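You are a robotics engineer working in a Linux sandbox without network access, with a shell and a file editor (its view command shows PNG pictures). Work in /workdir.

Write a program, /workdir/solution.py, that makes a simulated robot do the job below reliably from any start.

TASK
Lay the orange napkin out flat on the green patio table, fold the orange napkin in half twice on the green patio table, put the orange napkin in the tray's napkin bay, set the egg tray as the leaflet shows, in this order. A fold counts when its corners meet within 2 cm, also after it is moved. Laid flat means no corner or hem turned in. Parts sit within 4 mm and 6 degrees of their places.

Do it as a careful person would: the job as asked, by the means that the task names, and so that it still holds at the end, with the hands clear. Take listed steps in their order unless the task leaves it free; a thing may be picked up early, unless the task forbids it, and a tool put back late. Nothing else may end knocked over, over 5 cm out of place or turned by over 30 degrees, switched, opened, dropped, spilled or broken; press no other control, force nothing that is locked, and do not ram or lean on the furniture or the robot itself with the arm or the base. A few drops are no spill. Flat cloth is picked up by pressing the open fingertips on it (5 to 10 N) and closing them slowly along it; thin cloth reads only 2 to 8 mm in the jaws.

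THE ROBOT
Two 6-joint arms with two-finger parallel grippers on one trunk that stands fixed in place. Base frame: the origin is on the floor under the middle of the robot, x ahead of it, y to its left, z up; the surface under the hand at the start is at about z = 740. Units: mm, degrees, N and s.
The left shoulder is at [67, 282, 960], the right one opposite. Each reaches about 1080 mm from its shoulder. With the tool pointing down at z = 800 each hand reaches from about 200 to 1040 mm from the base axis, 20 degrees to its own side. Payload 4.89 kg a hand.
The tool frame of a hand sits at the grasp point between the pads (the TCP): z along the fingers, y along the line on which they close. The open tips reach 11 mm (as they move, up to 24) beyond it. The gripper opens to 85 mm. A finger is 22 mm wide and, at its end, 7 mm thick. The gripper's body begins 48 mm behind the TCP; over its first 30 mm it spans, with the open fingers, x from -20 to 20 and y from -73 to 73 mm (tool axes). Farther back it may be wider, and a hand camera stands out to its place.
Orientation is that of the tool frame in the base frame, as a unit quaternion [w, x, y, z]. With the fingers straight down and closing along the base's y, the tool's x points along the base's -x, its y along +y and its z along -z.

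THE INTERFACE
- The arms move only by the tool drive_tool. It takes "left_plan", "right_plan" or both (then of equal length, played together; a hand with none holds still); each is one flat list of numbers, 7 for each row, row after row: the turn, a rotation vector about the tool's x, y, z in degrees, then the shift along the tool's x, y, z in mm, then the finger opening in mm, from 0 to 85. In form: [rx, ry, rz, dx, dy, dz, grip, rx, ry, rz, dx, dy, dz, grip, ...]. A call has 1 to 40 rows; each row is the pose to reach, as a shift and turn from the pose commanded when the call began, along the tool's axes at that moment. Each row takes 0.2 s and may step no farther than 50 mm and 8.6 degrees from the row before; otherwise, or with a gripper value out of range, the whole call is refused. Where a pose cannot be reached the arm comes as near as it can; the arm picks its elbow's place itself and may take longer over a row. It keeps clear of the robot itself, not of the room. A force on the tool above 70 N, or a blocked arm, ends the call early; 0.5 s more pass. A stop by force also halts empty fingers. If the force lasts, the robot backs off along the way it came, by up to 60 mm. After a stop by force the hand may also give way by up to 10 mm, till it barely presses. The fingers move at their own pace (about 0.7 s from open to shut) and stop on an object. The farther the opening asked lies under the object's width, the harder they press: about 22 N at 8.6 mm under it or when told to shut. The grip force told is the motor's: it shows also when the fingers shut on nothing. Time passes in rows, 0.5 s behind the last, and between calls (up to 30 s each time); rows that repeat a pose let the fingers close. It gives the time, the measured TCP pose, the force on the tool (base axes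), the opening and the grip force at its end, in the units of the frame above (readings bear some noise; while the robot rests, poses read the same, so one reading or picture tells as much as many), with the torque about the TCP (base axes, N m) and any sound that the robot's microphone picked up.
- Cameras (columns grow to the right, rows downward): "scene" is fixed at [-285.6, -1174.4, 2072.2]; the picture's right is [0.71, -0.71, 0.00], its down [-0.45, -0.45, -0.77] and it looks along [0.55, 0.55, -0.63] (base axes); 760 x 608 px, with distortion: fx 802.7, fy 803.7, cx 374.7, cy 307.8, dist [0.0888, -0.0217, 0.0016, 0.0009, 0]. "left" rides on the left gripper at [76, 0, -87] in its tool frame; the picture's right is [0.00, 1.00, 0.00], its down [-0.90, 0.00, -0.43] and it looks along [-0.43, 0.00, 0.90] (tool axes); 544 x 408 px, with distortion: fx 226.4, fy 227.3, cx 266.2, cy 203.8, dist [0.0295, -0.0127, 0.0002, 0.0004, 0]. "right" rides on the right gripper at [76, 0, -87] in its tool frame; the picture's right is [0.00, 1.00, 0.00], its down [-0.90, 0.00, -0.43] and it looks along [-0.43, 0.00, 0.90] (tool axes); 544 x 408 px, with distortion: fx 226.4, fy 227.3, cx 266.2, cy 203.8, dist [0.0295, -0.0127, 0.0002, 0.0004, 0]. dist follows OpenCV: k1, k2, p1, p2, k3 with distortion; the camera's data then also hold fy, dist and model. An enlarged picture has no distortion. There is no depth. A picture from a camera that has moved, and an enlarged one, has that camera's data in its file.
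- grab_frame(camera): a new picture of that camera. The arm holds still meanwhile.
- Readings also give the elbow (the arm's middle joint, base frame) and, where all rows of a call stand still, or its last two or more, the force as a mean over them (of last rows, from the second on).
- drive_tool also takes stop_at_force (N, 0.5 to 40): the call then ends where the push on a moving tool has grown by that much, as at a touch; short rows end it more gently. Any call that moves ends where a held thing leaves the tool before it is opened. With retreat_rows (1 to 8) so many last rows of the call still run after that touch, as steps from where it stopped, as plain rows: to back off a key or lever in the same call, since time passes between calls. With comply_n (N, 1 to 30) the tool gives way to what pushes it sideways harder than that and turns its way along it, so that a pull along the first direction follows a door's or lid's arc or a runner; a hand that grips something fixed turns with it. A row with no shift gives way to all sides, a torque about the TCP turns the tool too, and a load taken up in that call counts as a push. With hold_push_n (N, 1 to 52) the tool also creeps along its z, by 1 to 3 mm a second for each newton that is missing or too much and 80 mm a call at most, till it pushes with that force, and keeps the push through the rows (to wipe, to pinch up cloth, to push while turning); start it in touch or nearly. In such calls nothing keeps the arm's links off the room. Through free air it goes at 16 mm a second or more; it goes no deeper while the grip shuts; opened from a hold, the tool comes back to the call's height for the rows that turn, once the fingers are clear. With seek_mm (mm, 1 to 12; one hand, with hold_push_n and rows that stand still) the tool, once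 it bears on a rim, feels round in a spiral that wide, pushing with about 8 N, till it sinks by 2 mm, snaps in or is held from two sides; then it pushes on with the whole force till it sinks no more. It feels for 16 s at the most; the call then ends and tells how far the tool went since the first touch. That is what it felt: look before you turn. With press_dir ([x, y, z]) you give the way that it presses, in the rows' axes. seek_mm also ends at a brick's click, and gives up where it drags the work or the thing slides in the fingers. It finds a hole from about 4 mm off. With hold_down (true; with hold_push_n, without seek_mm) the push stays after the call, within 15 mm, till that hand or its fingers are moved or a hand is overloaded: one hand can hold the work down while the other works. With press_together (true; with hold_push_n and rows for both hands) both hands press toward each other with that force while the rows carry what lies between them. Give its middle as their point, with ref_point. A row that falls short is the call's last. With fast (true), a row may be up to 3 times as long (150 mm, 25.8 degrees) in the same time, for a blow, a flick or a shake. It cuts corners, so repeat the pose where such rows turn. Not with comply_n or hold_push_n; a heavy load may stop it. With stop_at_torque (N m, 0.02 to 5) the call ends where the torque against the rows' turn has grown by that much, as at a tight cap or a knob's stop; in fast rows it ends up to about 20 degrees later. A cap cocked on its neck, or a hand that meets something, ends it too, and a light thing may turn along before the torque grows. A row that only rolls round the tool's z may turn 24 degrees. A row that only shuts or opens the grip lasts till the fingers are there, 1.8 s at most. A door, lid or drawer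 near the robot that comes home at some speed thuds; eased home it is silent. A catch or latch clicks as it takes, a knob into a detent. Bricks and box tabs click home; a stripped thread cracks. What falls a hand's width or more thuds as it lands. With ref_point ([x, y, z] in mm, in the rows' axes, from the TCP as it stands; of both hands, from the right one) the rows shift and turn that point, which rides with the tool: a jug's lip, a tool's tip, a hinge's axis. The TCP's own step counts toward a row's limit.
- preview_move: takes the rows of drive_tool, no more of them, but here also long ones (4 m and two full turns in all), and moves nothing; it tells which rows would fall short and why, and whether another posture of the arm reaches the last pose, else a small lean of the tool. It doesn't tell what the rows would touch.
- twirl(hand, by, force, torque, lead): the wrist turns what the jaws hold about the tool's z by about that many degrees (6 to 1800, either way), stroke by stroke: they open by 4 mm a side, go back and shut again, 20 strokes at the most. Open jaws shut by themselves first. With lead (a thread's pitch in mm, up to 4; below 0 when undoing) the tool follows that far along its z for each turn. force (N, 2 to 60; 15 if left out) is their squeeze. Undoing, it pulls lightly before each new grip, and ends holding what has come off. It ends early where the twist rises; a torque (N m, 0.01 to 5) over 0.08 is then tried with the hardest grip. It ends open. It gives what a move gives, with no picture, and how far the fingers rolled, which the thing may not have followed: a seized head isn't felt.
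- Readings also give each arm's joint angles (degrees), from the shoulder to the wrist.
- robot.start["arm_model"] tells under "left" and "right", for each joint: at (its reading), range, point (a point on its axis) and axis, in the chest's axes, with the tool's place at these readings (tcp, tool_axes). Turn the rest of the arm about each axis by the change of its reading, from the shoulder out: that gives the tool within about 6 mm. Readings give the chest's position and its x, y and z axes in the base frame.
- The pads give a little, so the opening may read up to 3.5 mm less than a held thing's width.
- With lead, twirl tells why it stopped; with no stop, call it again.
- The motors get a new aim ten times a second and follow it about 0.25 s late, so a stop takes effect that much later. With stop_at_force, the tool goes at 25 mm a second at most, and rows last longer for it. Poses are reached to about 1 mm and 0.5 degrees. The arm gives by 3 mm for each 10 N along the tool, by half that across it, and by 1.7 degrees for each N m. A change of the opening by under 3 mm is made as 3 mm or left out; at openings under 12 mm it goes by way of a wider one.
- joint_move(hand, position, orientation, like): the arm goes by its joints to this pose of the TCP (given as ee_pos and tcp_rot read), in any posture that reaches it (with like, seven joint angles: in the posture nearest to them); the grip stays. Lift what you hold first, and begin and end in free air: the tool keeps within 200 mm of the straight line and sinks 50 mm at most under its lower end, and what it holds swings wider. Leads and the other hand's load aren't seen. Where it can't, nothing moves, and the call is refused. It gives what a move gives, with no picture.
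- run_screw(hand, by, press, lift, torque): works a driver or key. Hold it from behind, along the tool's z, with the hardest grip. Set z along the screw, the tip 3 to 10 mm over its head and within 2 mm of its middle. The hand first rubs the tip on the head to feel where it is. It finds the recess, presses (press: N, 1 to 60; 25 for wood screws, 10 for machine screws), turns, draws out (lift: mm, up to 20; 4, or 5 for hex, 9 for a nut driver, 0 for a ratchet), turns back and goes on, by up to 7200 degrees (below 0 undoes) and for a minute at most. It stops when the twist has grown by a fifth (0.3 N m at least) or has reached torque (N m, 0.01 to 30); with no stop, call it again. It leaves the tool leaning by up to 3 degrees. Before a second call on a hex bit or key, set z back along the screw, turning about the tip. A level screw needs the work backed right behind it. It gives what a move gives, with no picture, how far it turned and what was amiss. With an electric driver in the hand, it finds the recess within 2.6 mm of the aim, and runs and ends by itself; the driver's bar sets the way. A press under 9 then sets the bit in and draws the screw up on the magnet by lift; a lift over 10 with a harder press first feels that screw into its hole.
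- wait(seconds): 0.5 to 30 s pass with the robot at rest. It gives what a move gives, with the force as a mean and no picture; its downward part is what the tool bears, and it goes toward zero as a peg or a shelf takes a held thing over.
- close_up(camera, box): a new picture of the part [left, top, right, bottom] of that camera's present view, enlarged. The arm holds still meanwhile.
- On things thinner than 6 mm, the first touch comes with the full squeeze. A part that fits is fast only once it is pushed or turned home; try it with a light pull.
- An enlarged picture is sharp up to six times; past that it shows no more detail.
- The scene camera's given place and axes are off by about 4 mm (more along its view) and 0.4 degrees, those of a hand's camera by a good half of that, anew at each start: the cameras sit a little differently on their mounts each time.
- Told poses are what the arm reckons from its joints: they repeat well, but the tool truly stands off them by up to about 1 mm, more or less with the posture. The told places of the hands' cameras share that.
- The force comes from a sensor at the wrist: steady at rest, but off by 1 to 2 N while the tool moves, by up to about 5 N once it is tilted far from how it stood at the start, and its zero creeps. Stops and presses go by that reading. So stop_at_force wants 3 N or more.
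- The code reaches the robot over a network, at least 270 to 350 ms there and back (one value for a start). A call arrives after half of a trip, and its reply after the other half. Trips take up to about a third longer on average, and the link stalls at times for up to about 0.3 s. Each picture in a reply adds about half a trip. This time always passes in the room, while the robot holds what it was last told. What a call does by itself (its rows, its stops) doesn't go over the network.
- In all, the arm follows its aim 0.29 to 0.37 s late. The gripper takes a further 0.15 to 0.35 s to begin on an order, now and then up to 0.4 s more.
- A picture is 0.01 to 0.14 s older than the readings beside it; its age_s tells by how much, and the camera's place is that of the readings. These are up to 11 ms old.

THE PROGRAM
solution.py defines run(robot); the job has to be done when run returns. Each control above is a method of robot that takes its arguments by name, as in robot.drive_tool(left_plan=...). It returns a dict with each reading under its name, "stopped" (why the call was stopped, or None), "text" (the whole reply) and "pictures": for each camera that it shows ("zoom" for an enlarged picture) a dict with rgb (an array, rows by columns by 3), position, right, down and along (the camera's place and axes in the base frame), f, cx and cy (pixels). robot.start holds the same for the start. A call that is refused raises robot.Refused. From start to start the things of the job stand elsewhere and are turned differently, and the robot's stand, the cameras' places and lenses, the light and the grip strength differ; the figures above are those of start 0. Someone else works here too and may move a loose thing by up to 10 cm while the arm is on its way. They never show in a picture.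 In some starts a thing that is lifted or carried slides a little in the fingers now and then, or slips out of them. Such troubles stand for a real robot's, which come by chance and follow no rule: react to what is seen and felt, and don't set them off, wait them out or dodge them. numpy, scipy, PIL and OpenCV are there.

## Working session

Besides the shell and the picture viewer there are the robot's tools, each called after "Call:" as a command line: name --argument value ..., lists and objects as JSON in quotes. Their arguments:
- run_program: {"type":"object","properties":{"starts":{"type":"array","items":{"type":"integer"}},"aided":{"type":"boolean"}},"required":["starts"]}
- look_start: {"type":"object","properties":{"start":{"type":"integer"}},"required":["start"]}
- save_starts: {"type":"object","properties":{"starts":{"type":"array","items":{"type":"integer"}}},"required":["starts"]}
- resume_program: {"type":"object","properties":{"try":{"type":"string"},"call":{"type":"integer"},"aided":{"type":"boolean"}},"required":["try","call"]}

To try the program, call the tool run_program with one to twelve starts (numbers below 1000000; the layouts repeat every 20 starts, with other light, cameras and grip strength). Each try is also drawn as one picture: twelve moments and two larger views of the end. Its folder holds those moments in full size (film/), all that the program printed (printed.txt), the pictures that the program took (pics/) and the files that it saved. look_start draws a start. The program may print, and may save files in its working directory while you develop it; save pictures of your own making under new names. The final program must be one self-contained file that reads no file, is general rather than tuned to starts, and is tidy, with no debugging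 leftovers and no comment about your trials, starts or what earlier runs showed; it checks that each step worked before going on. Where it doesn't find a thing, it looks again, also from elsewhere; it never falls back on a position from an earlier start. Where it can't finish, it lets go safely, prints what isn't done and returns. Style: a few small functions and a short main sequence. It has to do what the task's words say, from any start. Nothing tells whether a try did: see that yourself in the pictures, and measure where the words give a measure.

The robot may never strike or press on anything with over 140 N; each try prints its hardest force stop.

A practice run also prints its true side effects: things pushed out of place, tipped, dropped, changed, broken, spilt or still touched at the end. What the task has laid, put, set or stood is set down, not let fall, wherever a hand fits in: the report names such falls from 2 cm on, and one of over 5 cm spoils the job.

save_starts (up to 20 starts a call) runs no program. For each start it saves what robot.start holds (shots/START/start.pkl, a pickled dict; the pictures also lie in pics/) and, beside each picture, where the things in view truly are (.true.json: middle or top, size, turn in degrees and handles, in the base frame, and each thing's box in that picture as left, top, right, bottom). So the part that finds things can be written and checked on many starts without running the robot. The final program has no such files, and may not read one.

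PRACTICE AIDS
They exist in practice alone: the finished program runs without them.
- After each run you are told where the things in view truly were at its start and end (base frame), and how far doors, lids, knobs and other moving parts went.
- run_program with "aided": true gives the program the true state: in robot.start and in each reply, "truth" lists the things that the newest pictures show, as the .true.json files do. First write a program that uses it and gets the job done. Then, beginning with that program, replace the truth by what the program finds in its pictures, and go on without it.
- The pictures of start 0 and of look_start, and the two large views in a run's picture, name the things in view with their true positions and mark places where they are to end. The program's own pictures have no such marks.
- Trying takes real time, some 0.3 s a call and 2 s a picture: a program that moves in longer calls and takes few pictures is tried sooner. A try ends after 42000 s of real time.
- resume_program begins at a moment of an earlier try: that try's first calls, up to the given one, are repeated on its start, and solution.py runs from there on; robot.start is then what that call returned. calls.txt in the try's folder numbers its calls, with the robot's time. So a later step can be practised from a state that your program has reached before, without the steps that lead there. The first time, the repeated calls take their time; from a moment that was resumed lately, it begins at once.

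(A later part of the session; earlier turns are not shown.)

View /workdir/v/a.png

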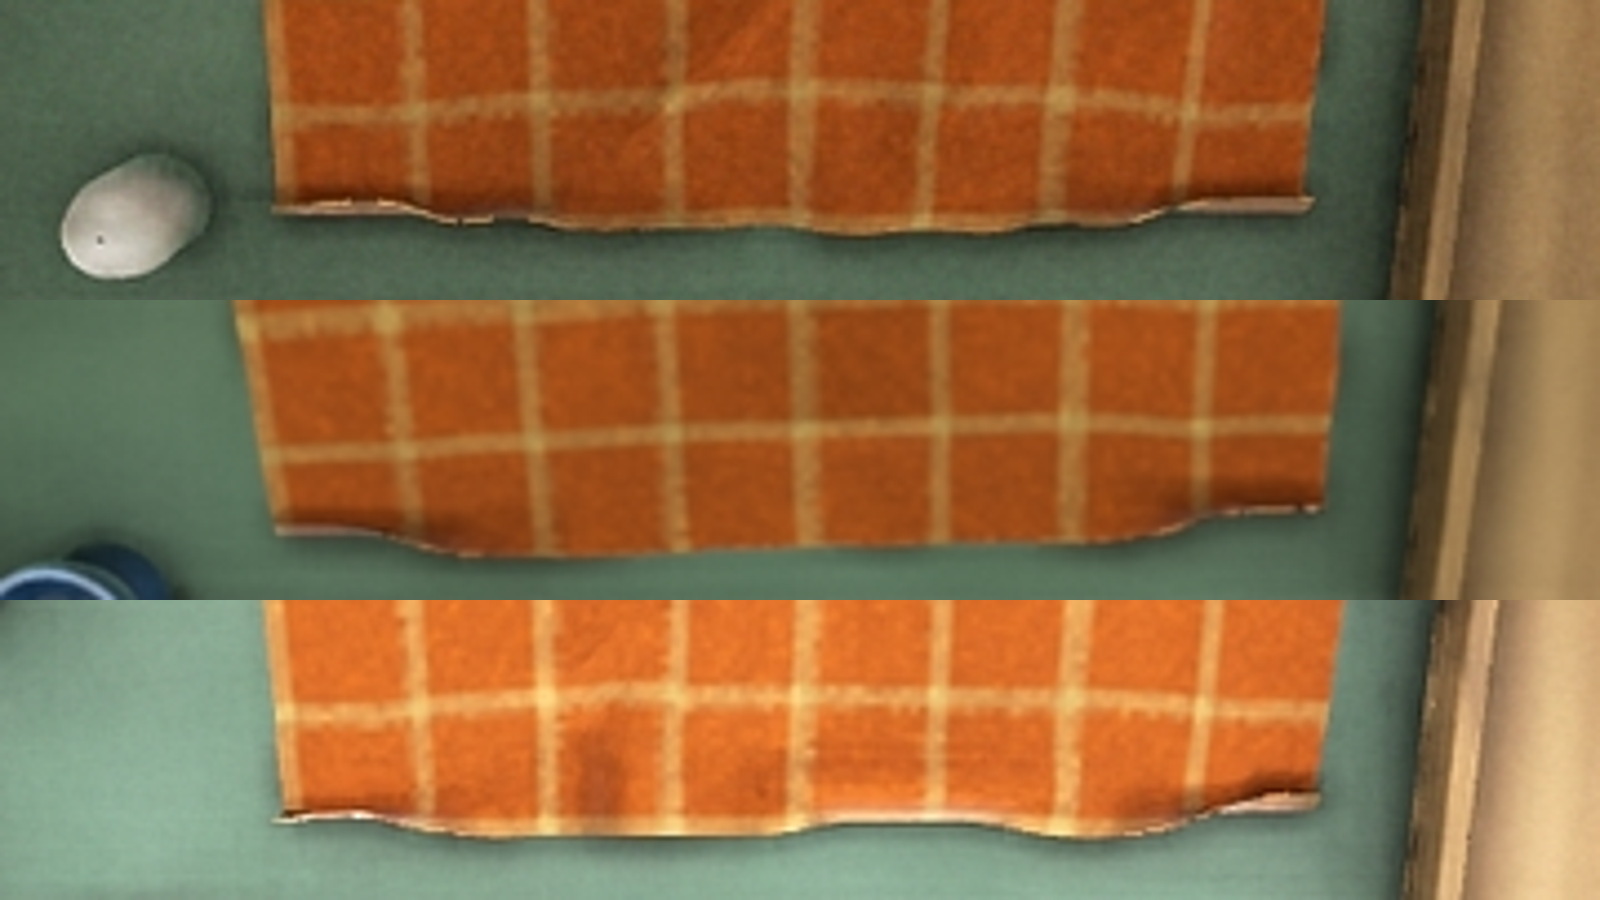

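```bash
cd /workdir && ls -la . src runs && cat mk.sh && cat src/a_base.py
```

```text
.:
total 100
drwxr-xr-x  9 agent agent  4096 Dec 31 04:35 .
drwxr-xr-x 22 root  root   4096 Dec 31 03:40 ..
drwxr-xr-x  2 agent agent  4096 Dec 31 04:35 __pycache__
-rw-r--r--  1 agent agent   986 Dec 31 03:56 e1.py
-rw-r--r--  1 agent agent  1276 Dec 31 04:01 e2.py
-rw-r--r--  1 agent agent   689 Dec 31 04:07 e3.py
-rw-r--r--  1 agent agent   645 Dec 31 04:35 e4.py
-rw-r--r--  1 agent agent  5176 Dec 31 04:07 lib0.py
-rwxr-xr-x  1 agent agent   756 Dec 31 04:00 m.py
-rwxr-xr-x  1 agent agent   266 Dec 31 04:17 mk.sh
drwxr-xr-x  2 agent agent  4096 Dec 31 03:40 pics
drwxr-xr-x 23 agent agent  4096 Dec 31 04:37 runs
drwxr-xr-x 22 agent agent  4096 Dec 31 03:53 shots
-rw-r--r--  1 agent agent 24457 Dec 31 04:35 solution.py
drwxr-xr-x  2 agent agent  4096 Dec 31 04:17 src
drwxr-xr-x  3 agent agent  4096 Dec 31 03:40 start0
-rw-r--r--  1 agent agent   535 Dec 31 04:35 t1.py
drwxr-xr-x  2 agent agent  4096 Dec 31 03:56 v

runs:
total 92
drwxr-xr-x 23 agent agent 4096 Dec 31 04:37 .
drwxr-xr-x  9 agent agent 4096 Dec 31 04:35 ..
drwxr-xr-x  4 agent agent 4096 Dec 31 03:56 002_start0
drwxr-xr-x  4 agent agent 4096 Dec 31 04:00 003_start0
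drwxr-xr-x  4 agent agent 4096 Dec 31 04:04 004_start2
drwxr-xr-x  4 agent agent 4096 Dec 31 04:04 004_start3
drwxr-xr-x  4 agent agent 4096 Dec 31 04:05 004_start5
drwxr-xr-x  4 agent agent 4096 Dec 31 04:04 004_start7
drwxr-xr-x  4 agent agent 4096 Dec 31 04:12 005_start0
drwxr-xr-x  4 agent agent 4096 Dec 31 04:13 005_start13
drwxr-xr-x  4 agent agent 4096 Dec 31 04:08 005_start6
drwxr-xr-x  4 agent agent 4096 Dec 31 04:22 006_start0
drwxr-xr-x  4 agent agent 4096 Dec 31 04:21 006_start10
drwxr-xr-x  4 agent agent 4096 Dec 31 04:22 006_start11
drwxr-xr-x  4 agent agent 4096 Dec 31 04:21 006_start13
drwxr-xr-x  4 agent agent 4096 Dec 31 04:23 006_start19
drwxr-xr-x  4 agent agent 4096 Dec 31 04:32 006_start6
drwxr-xr-x  4 agent agent 4096 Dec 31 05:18 007_start0
drwxr-xr-x  4 agent agent 4096 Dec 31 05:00 007_start10
drwxr-xr-x  4 agent agent 4096 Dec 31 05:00 007_start11
drwxr-xr-x  4 agent agent 4096 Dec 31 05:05 007_start13
drwxr-xr-x  4 agent agent 4096 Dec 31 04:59 007_start19
drwxr-xr-x  4 agent agent 4096 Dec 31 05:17 007_start6

src:
total 36
drwxr-xr-x 2 agent agent  4096 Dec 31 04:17 .
drwxr-xr-x 9 agent agent  4096 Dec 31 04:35 ..
-rw-r--r-- 1 agent agent 10855 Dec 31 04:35 a_base.py
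-rw-r--r-- 1 agent agent 10796 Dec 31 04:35 c_cloth.py
-rw-r--r-- 1 agent agent  2161 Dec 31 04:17 dev.py
#!/bin/bash
# mk.sh [experiment.py]: build solution.py; with an experiment the dev hooks are appended
cd /workdir; if [ -z "$1" ]; then cat src/[a-z]_*.py > solution.py; else cat src/[a-z]_*.py src/dev.py $1 > solution.py; fi; python -m py_compile solution.py; date
"""Lay the napkin flat, fold it twice, put it in the tray's bay and set the egg tray."""
import itertools
import math

import cv2
import numpy as np
from scipy.optimize import least_squares
from scipy.spatial.transform import Rotation

LEFT, RIGHT = "left", "right"
HANDS = (LEFT, RIGHT)
SIDE = {LEFT: 1, RIGHT: -1}
OTHER = {LEFT: RIGHT, RIGHT: LEFT}
TABLE_Z = 740.0
OPEN = 85.0
UP = np.array([0.0, 0.0, 1.0])


class Unfinished(Exception):
    """A step of the job could not be done."""


# ---------------------------------------------------------------- geometry

def unit(v):
    return np.asarray(v, float) / max(np.linalg.norm(v), 1e-9)


def heading(v):
    return math.degrees(math.atan2(v[1], v[0]))


def direction(degrees):
    return np.array([math.cos(math.radians(degrees)), math.sin(math.radians(degrees))])


def across(v):
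    return np.array([-v[1], v[0]])


def at(xy, z):
    return np.array([xy[0], xy[1], z], float)


def dist(a, b):
    return float(np.linalg.norm(np.asarray(a, float)[:2] - np.asarray(b, float)[:2]))


def tool(yaw=0.0, lean=0.0, toward=0.0):
    """Fingers down, then leaning their tips toward a heading. At yaw 0 they close along y, with the camera behind."""
    tilt = Rotation.from_rotvec(at(lean * direction(toward - 90), 0), degrees=True)
    return tilt * Rotation.from_euler("z", yaw, degrees=True) * Rotation.from_quat([0, 1, 0, 0])


def wrapped(degrees):
    return (degrees + 180) % 360 - 180


def closing_yaw(line, near):
    """The yaw nearest to `near` at which the fingers close along `line`."""
    return (heading(line) - near) % 180 - 90 + near


def tip_length(opening):
    """How far the fingertips stand beyond the TCP."""
    return math.sqrt(57.15 ** 2 - (opening / 2 - 5.5) ** 2) - 32.5


def arm_base(hand):
    return np.array([60.0, 420.0 * SIDE[hand], 960.0])


def spare_reach(hand, position, rotation=None):
    """By how many mm the arm could stretch beyond this pose."""
    fingers = -UP if rotation is None else rotation.apply(UP)
    wrist = np.asarray(position, float) - 242 * fingers - arm_base(hand)
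    radius = max(np.linalg.norm(wrist[:2]), 140.0)
    out = at(direction(heading(wrist) + SIDE[hand] * math.degrees(math.asin(130 / radius))), 0)
    forward = unit(np.cross(np.cross(out, UP), fingers))
    return 812 - math.hypot((wrist - 100 * forward) @ out, (wrist - 100 * forward)[2])


# ---------------------------------------------------------------- motion

class Arms:
    """Moves the hands through poses in the base frame and keeps the newest readings."""

    def __init__(self, robot):
        self.robot = robot
        self.reading = robot.start
        self.grip = {h: 0.0 if self.reading[h + "_grasp_force"] > 3 else min(OPEN, self.width(h)) for h in HANDS}

    def position(self, hand):
        return np.array(self.reading[hand + "_ee_pos"], float)

    def rotation(self, hand):
        return Rotation.from_quat(np.roll(self.reading[hand + "_tcp_rot"], -1))

    def width(self, hand):
        return self.reading[hand + "_width"]

    def holds(self, hand):
        return self.grip[hand] < self.width(hand) - 0.6

    def force(self, hand):
        return np.array(self.reading[hand + "_contact_force"], float)

    def move(self, *stops, step=45.0, rest=0, **options):
        """Go through stops {hand: (position, rotation, grip)}, None keeping a value. Tells why it stopped early."""
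        hands = [h for h in HANDS if any(h in stop for stop in stops)]
        now = {h: (self.position(h), self.rotation(h), self.grip[h]) for h in hands}
        rows = {h: [] for h in hands}
        for stop in stops:
            aim = {h: [old if new is None else new for new, old in zip(stop.get(h, now[h]), now[h])] for h in hands}
            turn = {h: self._turn(now[h][1], aim[h][1]) for h in hands}
            count = math.ceil(max(max(np.linalg.norm(aim[h][0] - now[h][0]) / step, turn[h][1] / 7.5, 1) for h in hands))
            for h, k in itertools.product(hands, range(1, count + 1)):
                a = k / count
                rows[h].append((now[h][0] + a * (aim[h][0] - now[h][0]), turn[h][0](a), now[h][2] + a * (aim[h][2] - now[h][2])))
            now = aim
        return self.play({h: r + r[-1:] * rest for h, r in rows.items()}, **options)

    @staticmethod
    def _turn(start, end):
        """A blend of two orientations whose yaw never passes the wrist's end stop, and its length in degrees."""
        def split(rotation):
            lean = Rotation.align_vectors([rotation.apply(UP)], [-UP])[0]
            return np.array([*lean.as_rotvec(degrees=True)[:2], heading(-(lean.inv() * rotation).apply([1, 0, 0]))])
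        a, b = split(start), split(end)

        def blend(t):
            x, y, yaw = a + t * (b - a)
            return Rotation.from_rotvec([x, y, 0], degrees=True) * tool(yaw)
        steps = [(blend(t / 8).inv() * blend((t + 1) / 8)).magnitude() for t in range(8)]
        return blend, math.degrees(8 * max(steps))

    def play(self, rows, **options):
        """Drive the rows {hand: [(position, rotation, grip), ...]} as they are."""
        for first in range(0, len(next(iter(rows.values()))), 40):
            plans = {}
            for hand, poses in rows.items():
                origin, back = self.position(hand), self.rotation(hand).inv()
                if first and np.linalg.norm(poses[first - 1][0] - origin) > 4:
                    return "fell short"
                plans[hand + "_plan"] = [float(v) for p, r, g in poses[first:first + 40]
                                         for v in (*(back * r).as_rotvec(degrees=True), *back.apply(p - origin), np.clip(g, 0, OPEN))]
            self.reading = self.robot.drive_tool(**plans, **options)
            for hand in rows:
                self.grip[hand] = plans[hand + "_plan"][-1]
            if self.reading["stopped"]:
                return self.reading["stopped"]
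        return None

    def go(self, hand, position=None, rotation=None, grip=None, **options):
        return self.move({hand: (position, rotation, grip)}, **options)

    def picture(self, hand, points=None):
        """A picture from a hand's camera, enlarged round the points if any are given."""
        if points is None:
            return self.robot.grab_frame(camera=hand)["pictures"][hand]
        view = self.camera(hand)
        size = np.array(view["rgb"].shape[1::-1])
        pixels = project(view, points)
        low, high = np.clip(pixels.min(0), 0, size - 20), np.clip(pixels.max(0), 20, size)
        return self.robot.close_up(camera=hand, box=[int(v) for v in (*low, *np.maximum(high, low + 20))])["pictures"]["zoom"]

    def camera(self, hand, position=None, rotation=None):
        """The data of a hand's camera with the tool at this pose, or where it is now."""
        start = self.robot.start
        if not hasattr(self, "mount"):
            self.mount = {h: mount_of(start, h) for h in HANDS}
        position = self.position(hand) if position is None else position
        rotation = self.rotation(hand) if rotation is None else rotation
        view = {key: rotation.apply(self.mount[hand][key]) for key in ("position", "right", "down", "along")}
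        return {**self.mount[hand], **view, "position": position + view["position"]}


# ---------------------------------------------------------------- pictures

def mount_of(reading, hand):
    """A hand camera's data in the frame of its tool."""
    view = reading["pictures"][hand]
    back = Rotation.from_quat(np.roll(reading[hand + "_tcp_rot"], -1)).inv()
    axes = {key: back.apply(np.array(view[key])) for key in ("right", "down", "along")}
    return {**view, **axes, "position": back.apply(view["position"] - np.array(reading[hand + "_ee_pos"]))}


def project(view, points):
    """The pixels at which points of the base frame show."""
    offset = np.asarray(points, float) - view["position"]
    depth = np.maximum(offset @ view["along"], 1.0)
    x, y = np.clip(offset @ view["right"] / depth, -1.7, 1.7), np.clip(offset @ view["down"] / depth, -1.7, 1.7)
    if view.get("dist") is not None:
        k1, k2, p1, p2, k3 = view["dist"]
        r = x * x + y * y
        gain = 1 + r * (k1 + r * (k2 + r * k3))
        x, y = x * gain + 2 * p1 * x * y + p2 * (r + 2 * x * x), y * gain + p1 * (r + 2 * y * y) + 2 * p2 * x * y
    return np.stack([view["f"] * x + view["cx"], view.get("fy", view["f"]) * y + view["cy"]], -1)


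class Map:
    """A picture laid onto a level plane: rows run along x, columns along y."""

    def __init__(self, view, low, high, z=TABLE_Z, cell=1.0):
        self.low, self.cell = np.array(low[:2], float), cell
        self.xy = np.stack(np.meshgrid(*(np.arange(low[i], high[i], cell) for i in (0, 1)), indexing="ij"), -1)
        pixels = project(view, np.dstack([self.xy, np.full(self.xy.shape[:2], z)])).astype(np.float32)
        self.rgb = cv2.remap(view["rgb"], pixels, None, cv2.INTER_LINEAR).astype(np.float32)
        self.seen = ((pixels > 1) & (pixels < np.array(view["rgb"].shape[1::-1]) - 2)).all(-1)

    def outline(self, mask):
        contours = cv2.findContours(mask.astype(np.uint8), cv2.RETR_EXTERNAL, cv2.CHAIN_APPROX_NONE)[0]
        return self.low + self.cell * max(contours, key=cv2.contourArea)[:, 0, ::-1]


def ratio(rgb, a, b):
    """The logarithm of one colour channel over another."""
    return np.log((rgb[..., a] + 4.0) / (rgb[..., b] + 4.0))


def morph(mask, operation, size):
    disc = cv2.getStructuringElement(cv2.MORPH_ELLIPSE, (size, size))
    return cv2.morphologyEx(mask.astype(np.uint8), operation, disc) > 0


def best_blob(mask, weight):
    """The connected piece of the mask that gathers the most weight, or None."""
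    count, labels = cv2.connectedComponents(mask.astype(np.uint8))
    sums = np.bincount(labels.ravel(), (weight * mask).ravel(), count)
    return labels == sums.argmax() if sums.max() > 0 else None


def look_pose(arms, hand, target, height, yaw=0.0):
    """A pose in reach from which the camera has the target in the part of its view that the fingers leave free."""
    arms.camera(hand)
    mount = arms.mount[hand]
    free = unit(mount["along"] - 0.3 * mount["down"])
    upright = tool(yaw, math.degrees(math.atan2(free[0], free[2])), yaw)
    for pull in range(0, 400, 20):
        eye = at(target[:2] + pull * unit(arm_base(hand)[:2] - target[:2]), target[2] + height)
        rotation = Rotation.align_vectors([unit(target - eye)], [upright.apply(free)])[0] * upright
        position = eye - rotation.apply(mount["position"])
        if spare_reach(hand, position, rotation) > 20:
            break
    return position, rotation, OPEN


def park_pose(hand):
    return np.array([430.0, 480.0 * SIDE[hand], 1060.0]), tool(), OPEN


def box_points(low, high, z=TABLE_Z):
    return np.array([[x, y, z] for x in (low[0], high[0]) for y in (low[1], high[1])])
```

```bash
cd /workdir && cat src/c_cloth.py src/dev.py e4.py m.py
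```

```text
# ---------------------------------------------------------------- the napkin

NAPKIN = 300.0
BITE = 26.0
CORNER_INSET = 15.0


def napkin_outline(view, site):
    """The outline of the napkin on the table's plane, anticlockwise, or None."""
    plan = Map(view, (site.front - 60, site.lane - 330), (site.front + 520, site.lane + 330))
    red = ratio(cv2.GaussianBlur(plan.rgb, (0, 0), 0.8), 0, 1)
    orange = (red > 0.55) & (plan.rgb[..., 0] > 70) & plan.seen
    mask = (red > 0.12) & plan.seen & morph(morph(orange, cv2.MORPH_OPEN, 5), cv2.MORPH_DILATE, 31)
    blob = best_blob(morph(mask & ~site.on_tray(plan.xy, 8), cv2.MORPH_OPEN, 3), orange)
    if blob is None or blob.sum() < 6000:
        return None
    outline = plan.outline(blob)
    return outline if cv2.contourArea(outline.astype(np.float32), True) > 0 else outline[::-1]


def see_napkin(arms, site, hand=None):
    """The napkin's outline, seen from above: by the given hand while the other holds it, else by either."""
    low, high = np.array([site.front - 25, site.lane - 260]), np.array([site.front + 450, site.lane + 220])
    first = hand or (LEFT if site.lane > -20 else RIGHT)
    for looker, height in ((first, 520), (hand or OTHER[first], 480)):
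        middle = at((low + high) / 2 + ([-40, 70 * SIDE[hand]] if hand else 0), TABLE_Z)
        arms.move({looker: look_pose(arms, looker, middle, height), **({} if hand else {OTHER[looker]: park_pose(OTHER[looker])})})
        outline = napkin_outline(arms.picture(looker, box_points(low, high)), site)
        if outline is not None:
            return outline
    raise Unfinished("the napkin is not to be seen")


def polygon(outline):
    """The outline's corners, without those at which it hardly bends."""
    points = cv2.approxPolyDP(outline.astype(np.float32), 4.0, True)[:, 0].astype(float)
    while len(points) > 4:
        bends = np.abs(turning(points))
        if bends.min() > 20:
            break
        points = np.delete(points, bends.argmin(), 0)
    return points


def turning(points):
    edges = np.roll(points, -1, 0) - points
    angles = np.degrees(np.arctan2(edges[:, 1], edges[:, 0]))
    return (angles - np.roll(angles, 1) + 180) % 360 - 180


def rectangle(outline):
    """The corners of the smallest rectangle round the outline, anticlockwise."""
    box = cv2.boxPoints(cv2.minAreaRect(outline.astype(np.float32))).astype(float)
    return box if turning(box)[0] > 0 else box[::-1]


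def lies_flat(outline):
    points = polygon(outline)
    if len(points) != 4:
        return False
    sides = np.linalg.norm(np.roll(points, -1, 0) - points, axis=1)
    area = cv2.contourArea(outline.astype(np.float32))
    return sides.min() > NAPKIN - 12 and area > 0.96 * NAPKIN ** 2 and np.abs(turning(points) - 90).max() < 5


class Corner:
    """A corner of the outline: its point, and the directions and lengths of the edges that leave it."""

    def __init__(self, points, i):
        self.point = points[i]
        self.ends = [points[i - 1], points[(i + 1) % len(points)]]
        self.edges = [unit(end - self.point) for end in self.ends]
        self.lengths = [dist(end, self.point) for end in self.ends]
        self.angle = 180 - turning(points)[i]
        self.out = unit(self.normal(0) + self.normal(1))
        self.square = math.exp(-((self.angle - 90) / 18) ** 2) * min(1, min(self.lengths) / 60)

    def normal(self, k):
        """The outward normal of edge k."""
        return across(self.edges[k]) * (-1 if k else 1)

    def on_edge(self, k, distance):
        return self.point + distance * self.edges[k], self.normal(k)


def corners_of(outline):
    points = polygon(outline)
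    return [corner for corner in (Corner(points, i) for i in range(len(points))) if corner.angle < 165]


def pinch(arms, grips, opening=36.0, bite=BITE):
    """For {hand: (point on the edge, outward normal, yaw)}: press one fingertip on the cloth and draw the other up to it."""
    def over(hand, width, z):
        point, normal, yaw = grips[hand]
        return at(point - (bite - width / 2) * normal, z), tool(yaw), width
    floor = TABLE_Z + tip_length(opening)
    arms.move({h: over(h, opening, floor + 130) for h in grips}, {h: over(h, opening, floor + 7) for h in grips})
    for hand in grips:
        arms.go(hand, *over(hand, opening, floor - 6), step=4, stop_at_force=3.5)
    widths = [*np.linspace(opening, 0, 9)[1:], 0]
    arms.play({h: [over(h, w, arms.position(h)[2]) for w in widths] for h in grips}, hold_push_n=7)
    return all(arms.holds(hand) for hand in grips)


def let_go(arms, site, hands):
    """Lower what hangs from the hands to the napkin's part of the table, open them and lift them."""
    def low(hand):
        x, y, z = arms.position(hand)
        return np.array([max(x, site.front + 125), np.clip(y, site.lane - 190, site.lane + 140), min(z, TABLE_Z + 55)])
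    held = [h for h in hands if arms.holds(h)]
    if held:
        arms.move({h: (at(low(h), arms.position(h)[2]), None, None) for h in held}, {h: (low(h), None, None) for h in held}, step=30)
    arms.move({h: (None, None, 40) for h in hands}, {h: (arms.position(h) + 110 * UP, None, None) for h in hands}, step=30)


def take_corner(arms, outline, hint):
    """Pinch the tip of the napkin that looks most like one of its own corners. Gives the hand, or None."""
    options = []
    for corner, hand in itertools.product(corners_of(outline), HANDS):
        yaw = wrapped(heading(corner.out) - 90 * SIDE[hand])
        if abs(yaw) < 135 and spare_reach(hand, at(corner.point, 880)) > 5:
            near = 0 if hint is None else math.exp(-dist(corner.point, hint) / 30)
            score = corner.square + near + (180 - corner.angle) / 300 + dist(corner.point, outline.mean(0)) / 300 - abs(yaw) / 1000
            options.append((score, hand, (corner.point, corner.out, yaw)))
    _, hand, grip = max(options, key=lambda option: option[0])
    arms.go(OTHER[hand], *park_pose(OTHER[hand]))
    return hand if pinch(arms, {hand: grip}) else None


def lay_tail(arms, site, hand):
    """Hang the napkin from one hand and lay it down sideways, so that its farthest corner trails."""
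    side, x = SIDE[hand], site.front + 125
    leaning = tool(0, 35, -90 * side)

    def pose(out, z):
        return {hand: (np.array([x, site.lane - 40 + side * out, z]), leaning, None)}
    arms.move({hand: (arms.position(hand) + 60 * UP, None, None)}, pose(40, 1100), pose(-40, 1205), step=35, rest=2)
    arms.move(pose(-140, 1185), pose(-50, 1125), pose(260, 850), step=25)
    return arms.holds(hand)


def lay_across(arms, site, rotations, span, depth):
    """Hang the napkin between both hands, draw it taut and drag it over the table's front edge onto the top."""
    def poses(x, z, width):
        middle = site.lane - max(width - 290, 0) / 2
        return {h: (np.array([x, middle + SIDE[h] * width / 2, z]), rotations[h], None) for h in HANDS}
    front, end = site.front, site.front + 35 + depth
    arms.move({h: (arms.position(h) + 60 * UP, None, None) for h in HANDS}, poses(front + 110, 1090, span - 25), step=35)
    if not all(map(arms.holds, HANDS)):
        return False
    taut = arms.move(poses(front + 110, 1090, span + 12), step=4, stop_at_force=3)
    span = dist(arms.position(LEFT), arms.position(RIGHT)) - (6 if taut else 12)
    arms.move(poses(front - 50, 1085, span), poses(front - 50, 960, span), poses(front + 20, 840, span),
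              poses(end - 60, 800, span), poses(end, TABLE_Z + 32, span), step=28)
    return all(map(arms.holds, HANDS))


def slide_off(arms, hands, toward):
    """Open the hands that hold an edge low over the table and draw them on, so that the edge falls flat."""
    def stop(ahead, up):
        return {h: (arms.position(h) + at(ahead * toward, up), None, 30) for h in hands}
    arms.move(stop(0, 0), stop(30, 6), stop(40, 100), step=30)


def spread_from_corner(arms, site, holder):
    """With one corner in a hand, find its neighbour and lay the napkin out by the two. Gives a corner that it saw."""
    helper, side = OTHER[holder], SIDE[holder]
    if not lay_tail(arms, site, holder):
        return None
    tail = max(corners_of(see_napkin(arms, site, helper)), key=lambda c: -side * c.point[1])
    far = int(tail.edges[1][0] > tail.edges[0][0])
    log('tail', rnd(tail.point), round(tail.angle), rnd(tail.lengths), far, round(dist(tail.point, arms.position(holder))))
    if dist(tail.point, arms.position(holder)) < 335 or abs(tail.angle - 90) > 30:
        return tail.point
    point, normal = tail.on_edge(far, min(75, tail.lengths[far] - 5))
    yaw = closing_yaw(normal, 0)
    if not pinch(arms, {helper: (point, normal, yaw)}):
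        return tail.point
    if not lay_across(arms, site, {holder: tool(0, 30, -90 * side), helper: tool(yaw, 20, 90 * side)}, 350, 245):
        return None
    slide_off(arms, [helper], direction(0))
    corner = min(corners_of(see_napkin(arms, site, helper)), key=lambda c: c.point[0])
    edge = int(side * corner.edges[1][1] > side * corner.edges[0][1])
    log('neighbour', rnd(corner.point), round(corner.angle), rnd(corner.lengths), edge, round(dist(corner.point, arms.position(holder))))
    point, normal = corner.on_edge(edge, CORNER_INSET)
    if not pinch(arms, {helper: (point, normal, closing_yaw(normal, 45 * side))}):
        return corner.point
    if lay_across(arms, site, {holder: tool(90 * side, 30, -90 * side), helper: tool(90 * side)}, 268, 275):
        slide_off(arms, HANDS, direction(0))
    return None


def spread_by_hem(arms, site, outline):
    """If the napkin's near hem shows whole, lay it out by the two corners of that hem."""
    near = sorted(corners_of(outline), key=lambda c: c.point[0])[:2]
    if abs(dist(near[0].point, near[1].point) - NAPKIN) > 14 or min(c.square for c in near) < 0.6:
        return False
    left, right = sorted(near, key=lambda c: -c.point[1])
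    along = unit(left.point - right.point)
    grips = {h: (c.point - SIDE[h] * CORNER_INSET * along, across(along), closing_yaw(across(along), -90 * SIDE[h]))
             for h, c in ((LEFT, left), (RIGHT, right))}
    if pinch(arms, grips) and lay_across(arms, site, {h: tool(-90 * SIDE[h]) for h in HANDS}, 270, 275):
        slide_off(arms, HANDS, direction(0))
    return True


def flatten(arms, site):
    hint = None
    for _ in range(ROUNDS):
        if any(arms.grip[h] < 5 for h in HANDS):
            let_go(arms, site, [h for h in HANDS if arms.grip[h] < 5])
        outline = see_napkin(arms, site)
        if lies_flat(outline):
            return outline
        if not spread_by_hem(arms, site, outline):
            holder = take_corner(arms, outline, hint)
            hint = spread_from_corner(arms, site, holder) if holder else None
    raise Unfinished("the napkin does not lie flat")


# ================= DEV
import time as _t, pickle as _pk
_LOG = open('log.txt', 'a')
def log(*a): print(*a, file=_LOG, flush=True)
def truth(rep, name): return [t for t in rep.get('truth', []) if t['name'] == name]
def rnd(v, n=0): return np.round(np.array(v, float), n).tolist() if n else np.round(np.array(v, float)).astype(int).tolist()
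class Spy:
    def __init__(s, r): s.r = r; s.start = r.start; s.Refused = r.Refused; s.n = 0; s.t0 = _t.time(); s.last_truth = r.start
    def __getattr__(s, name):
        def call(**kw):
            rep = getattr(s.r, name)(**kw); s.n += 1
            import sys
            f = sys._getframe(1); names = []
            while f and len(names) < 2:
                if f.f_code.co_name not in ('play', 'move', 'go', 'picture', 'wrap', '<lambda>'): names.append(f.f_code.co_name)
                f = f.f_back
            if 'time' in rep:
                hs = [h for h in HANDS if h + '_plan' in kw] or HANDS
                log(f"#{s.n} {names[0]} t={rep['time']} r={_t.time()-s.t0:.0f}", *[f"{h[0].upper()}{rnd(rep[h+'_ee_pos'],1)} F{rnd(rep[h+'_contact_force'],1)} w{rep[h+'_width']} g{rep[h+'_grasp_force']}" for h in hs], ('STOP ' + rep['stopped'][:100].replace('the force on the tool changed by as much as was asked','touch').split('; the comm')[0].split('; the c')[0]) if rep['stopped'] else '',
                    *[l[:200] for l in rep['text'].split('\n') if not any(l.startswith(k) for k in ('time', 'left_', 'right_', 'chest', 'left joints', 'right joints', 'stopped'))])
            else:
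                nap = truth(rep, 'orange napkin'); s.last_truth = rep
                log(f"#{s.n} {names[0]} {name}", *([rnd(nap[0]['own_corners']), nap[0]['lies_open'], nap[0]['top_z']] if nap else []))
                for k, p in rep['pictures'].items():
                    d = {a: b for a, b in p.items() if a != 'rgb'}; d['truth'] = rep.get('truth'); d['who'] = names; d['cam'] = kw.get('camera')
                    d['png'] = cv2.imencode('.png', np.ascontiguousarray(p['rgb'][..., ::-1]))[1].tobytes()
                    _pk.dump(d, open(f'v{s.n:03d}.pkl', 'wb'))
            return rep
        return call
ROUNDS=4
class Site:
    def __init__(s,T): s.T=T; s.front=T[0]-355; s.lane=T[1]+45
    def on_tray(s,xy,m): return (np.abs(xy-(s.T[:2]+[-142,338]))<np.array([173+m,112+m])).all(-1)
_no=napkin_outline
def napkin_outline(v,s):
    o=_no(v,s)
    if o is not None: log('area',round(cv2.contourArea(o.astype(np.float32))/9e4,3),[(*rnd(c.point),round(c.angle)) for c in corners_of(o) if c.angle<130])
    return o
def run(robot):
    robot=Spy(robot); arms=Arms(robot)
    T=np.array(truth(robot.start,'green patio table')[0]['top']); site=Site(T)
    try: o=flatten(arms,site); log('FLAT')
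    except Unfinished as e: log(e); see_napkin(arms,site)
#!/usr/bin/env python
"""montage: m.py out cols width files... (suffix @r rotates 180)"""
import sys
from PIL import Image, ImageDraw
out,cols,w=sys.argv[1],int(sys.argv[2]),int(sys.argv[3]); fs=sys.argv[4:]
ims=[]
for f in fs:
    r=f.endswith('@r'); f=f.replace('@r','')
    im=Image.open(f).convert('RGB')
    if r: im=im.rotate(180)
    im=im.resize((w,int(im.size[1]*w/im.size[0])),Image.LANCZOS); ImageDraw.Draw(im).text((3,3),'/'.join(f.split('/')[-3:]).replace('/pics','').replace('.png',''),fill='yellow',font_size=14,stroke_width=1,stroke_fill='black'); ims.append(im)
h=max(i.size[1] for i in ims)
W=Image.new('RGB',(w*min(cols,len(ims)),h*((len(ims)+cols-1)//cols)))
for i,im in enumerate(ims): W.paste(im,((i%cols)*w,(i//cols)*h))
W.save(out)
```

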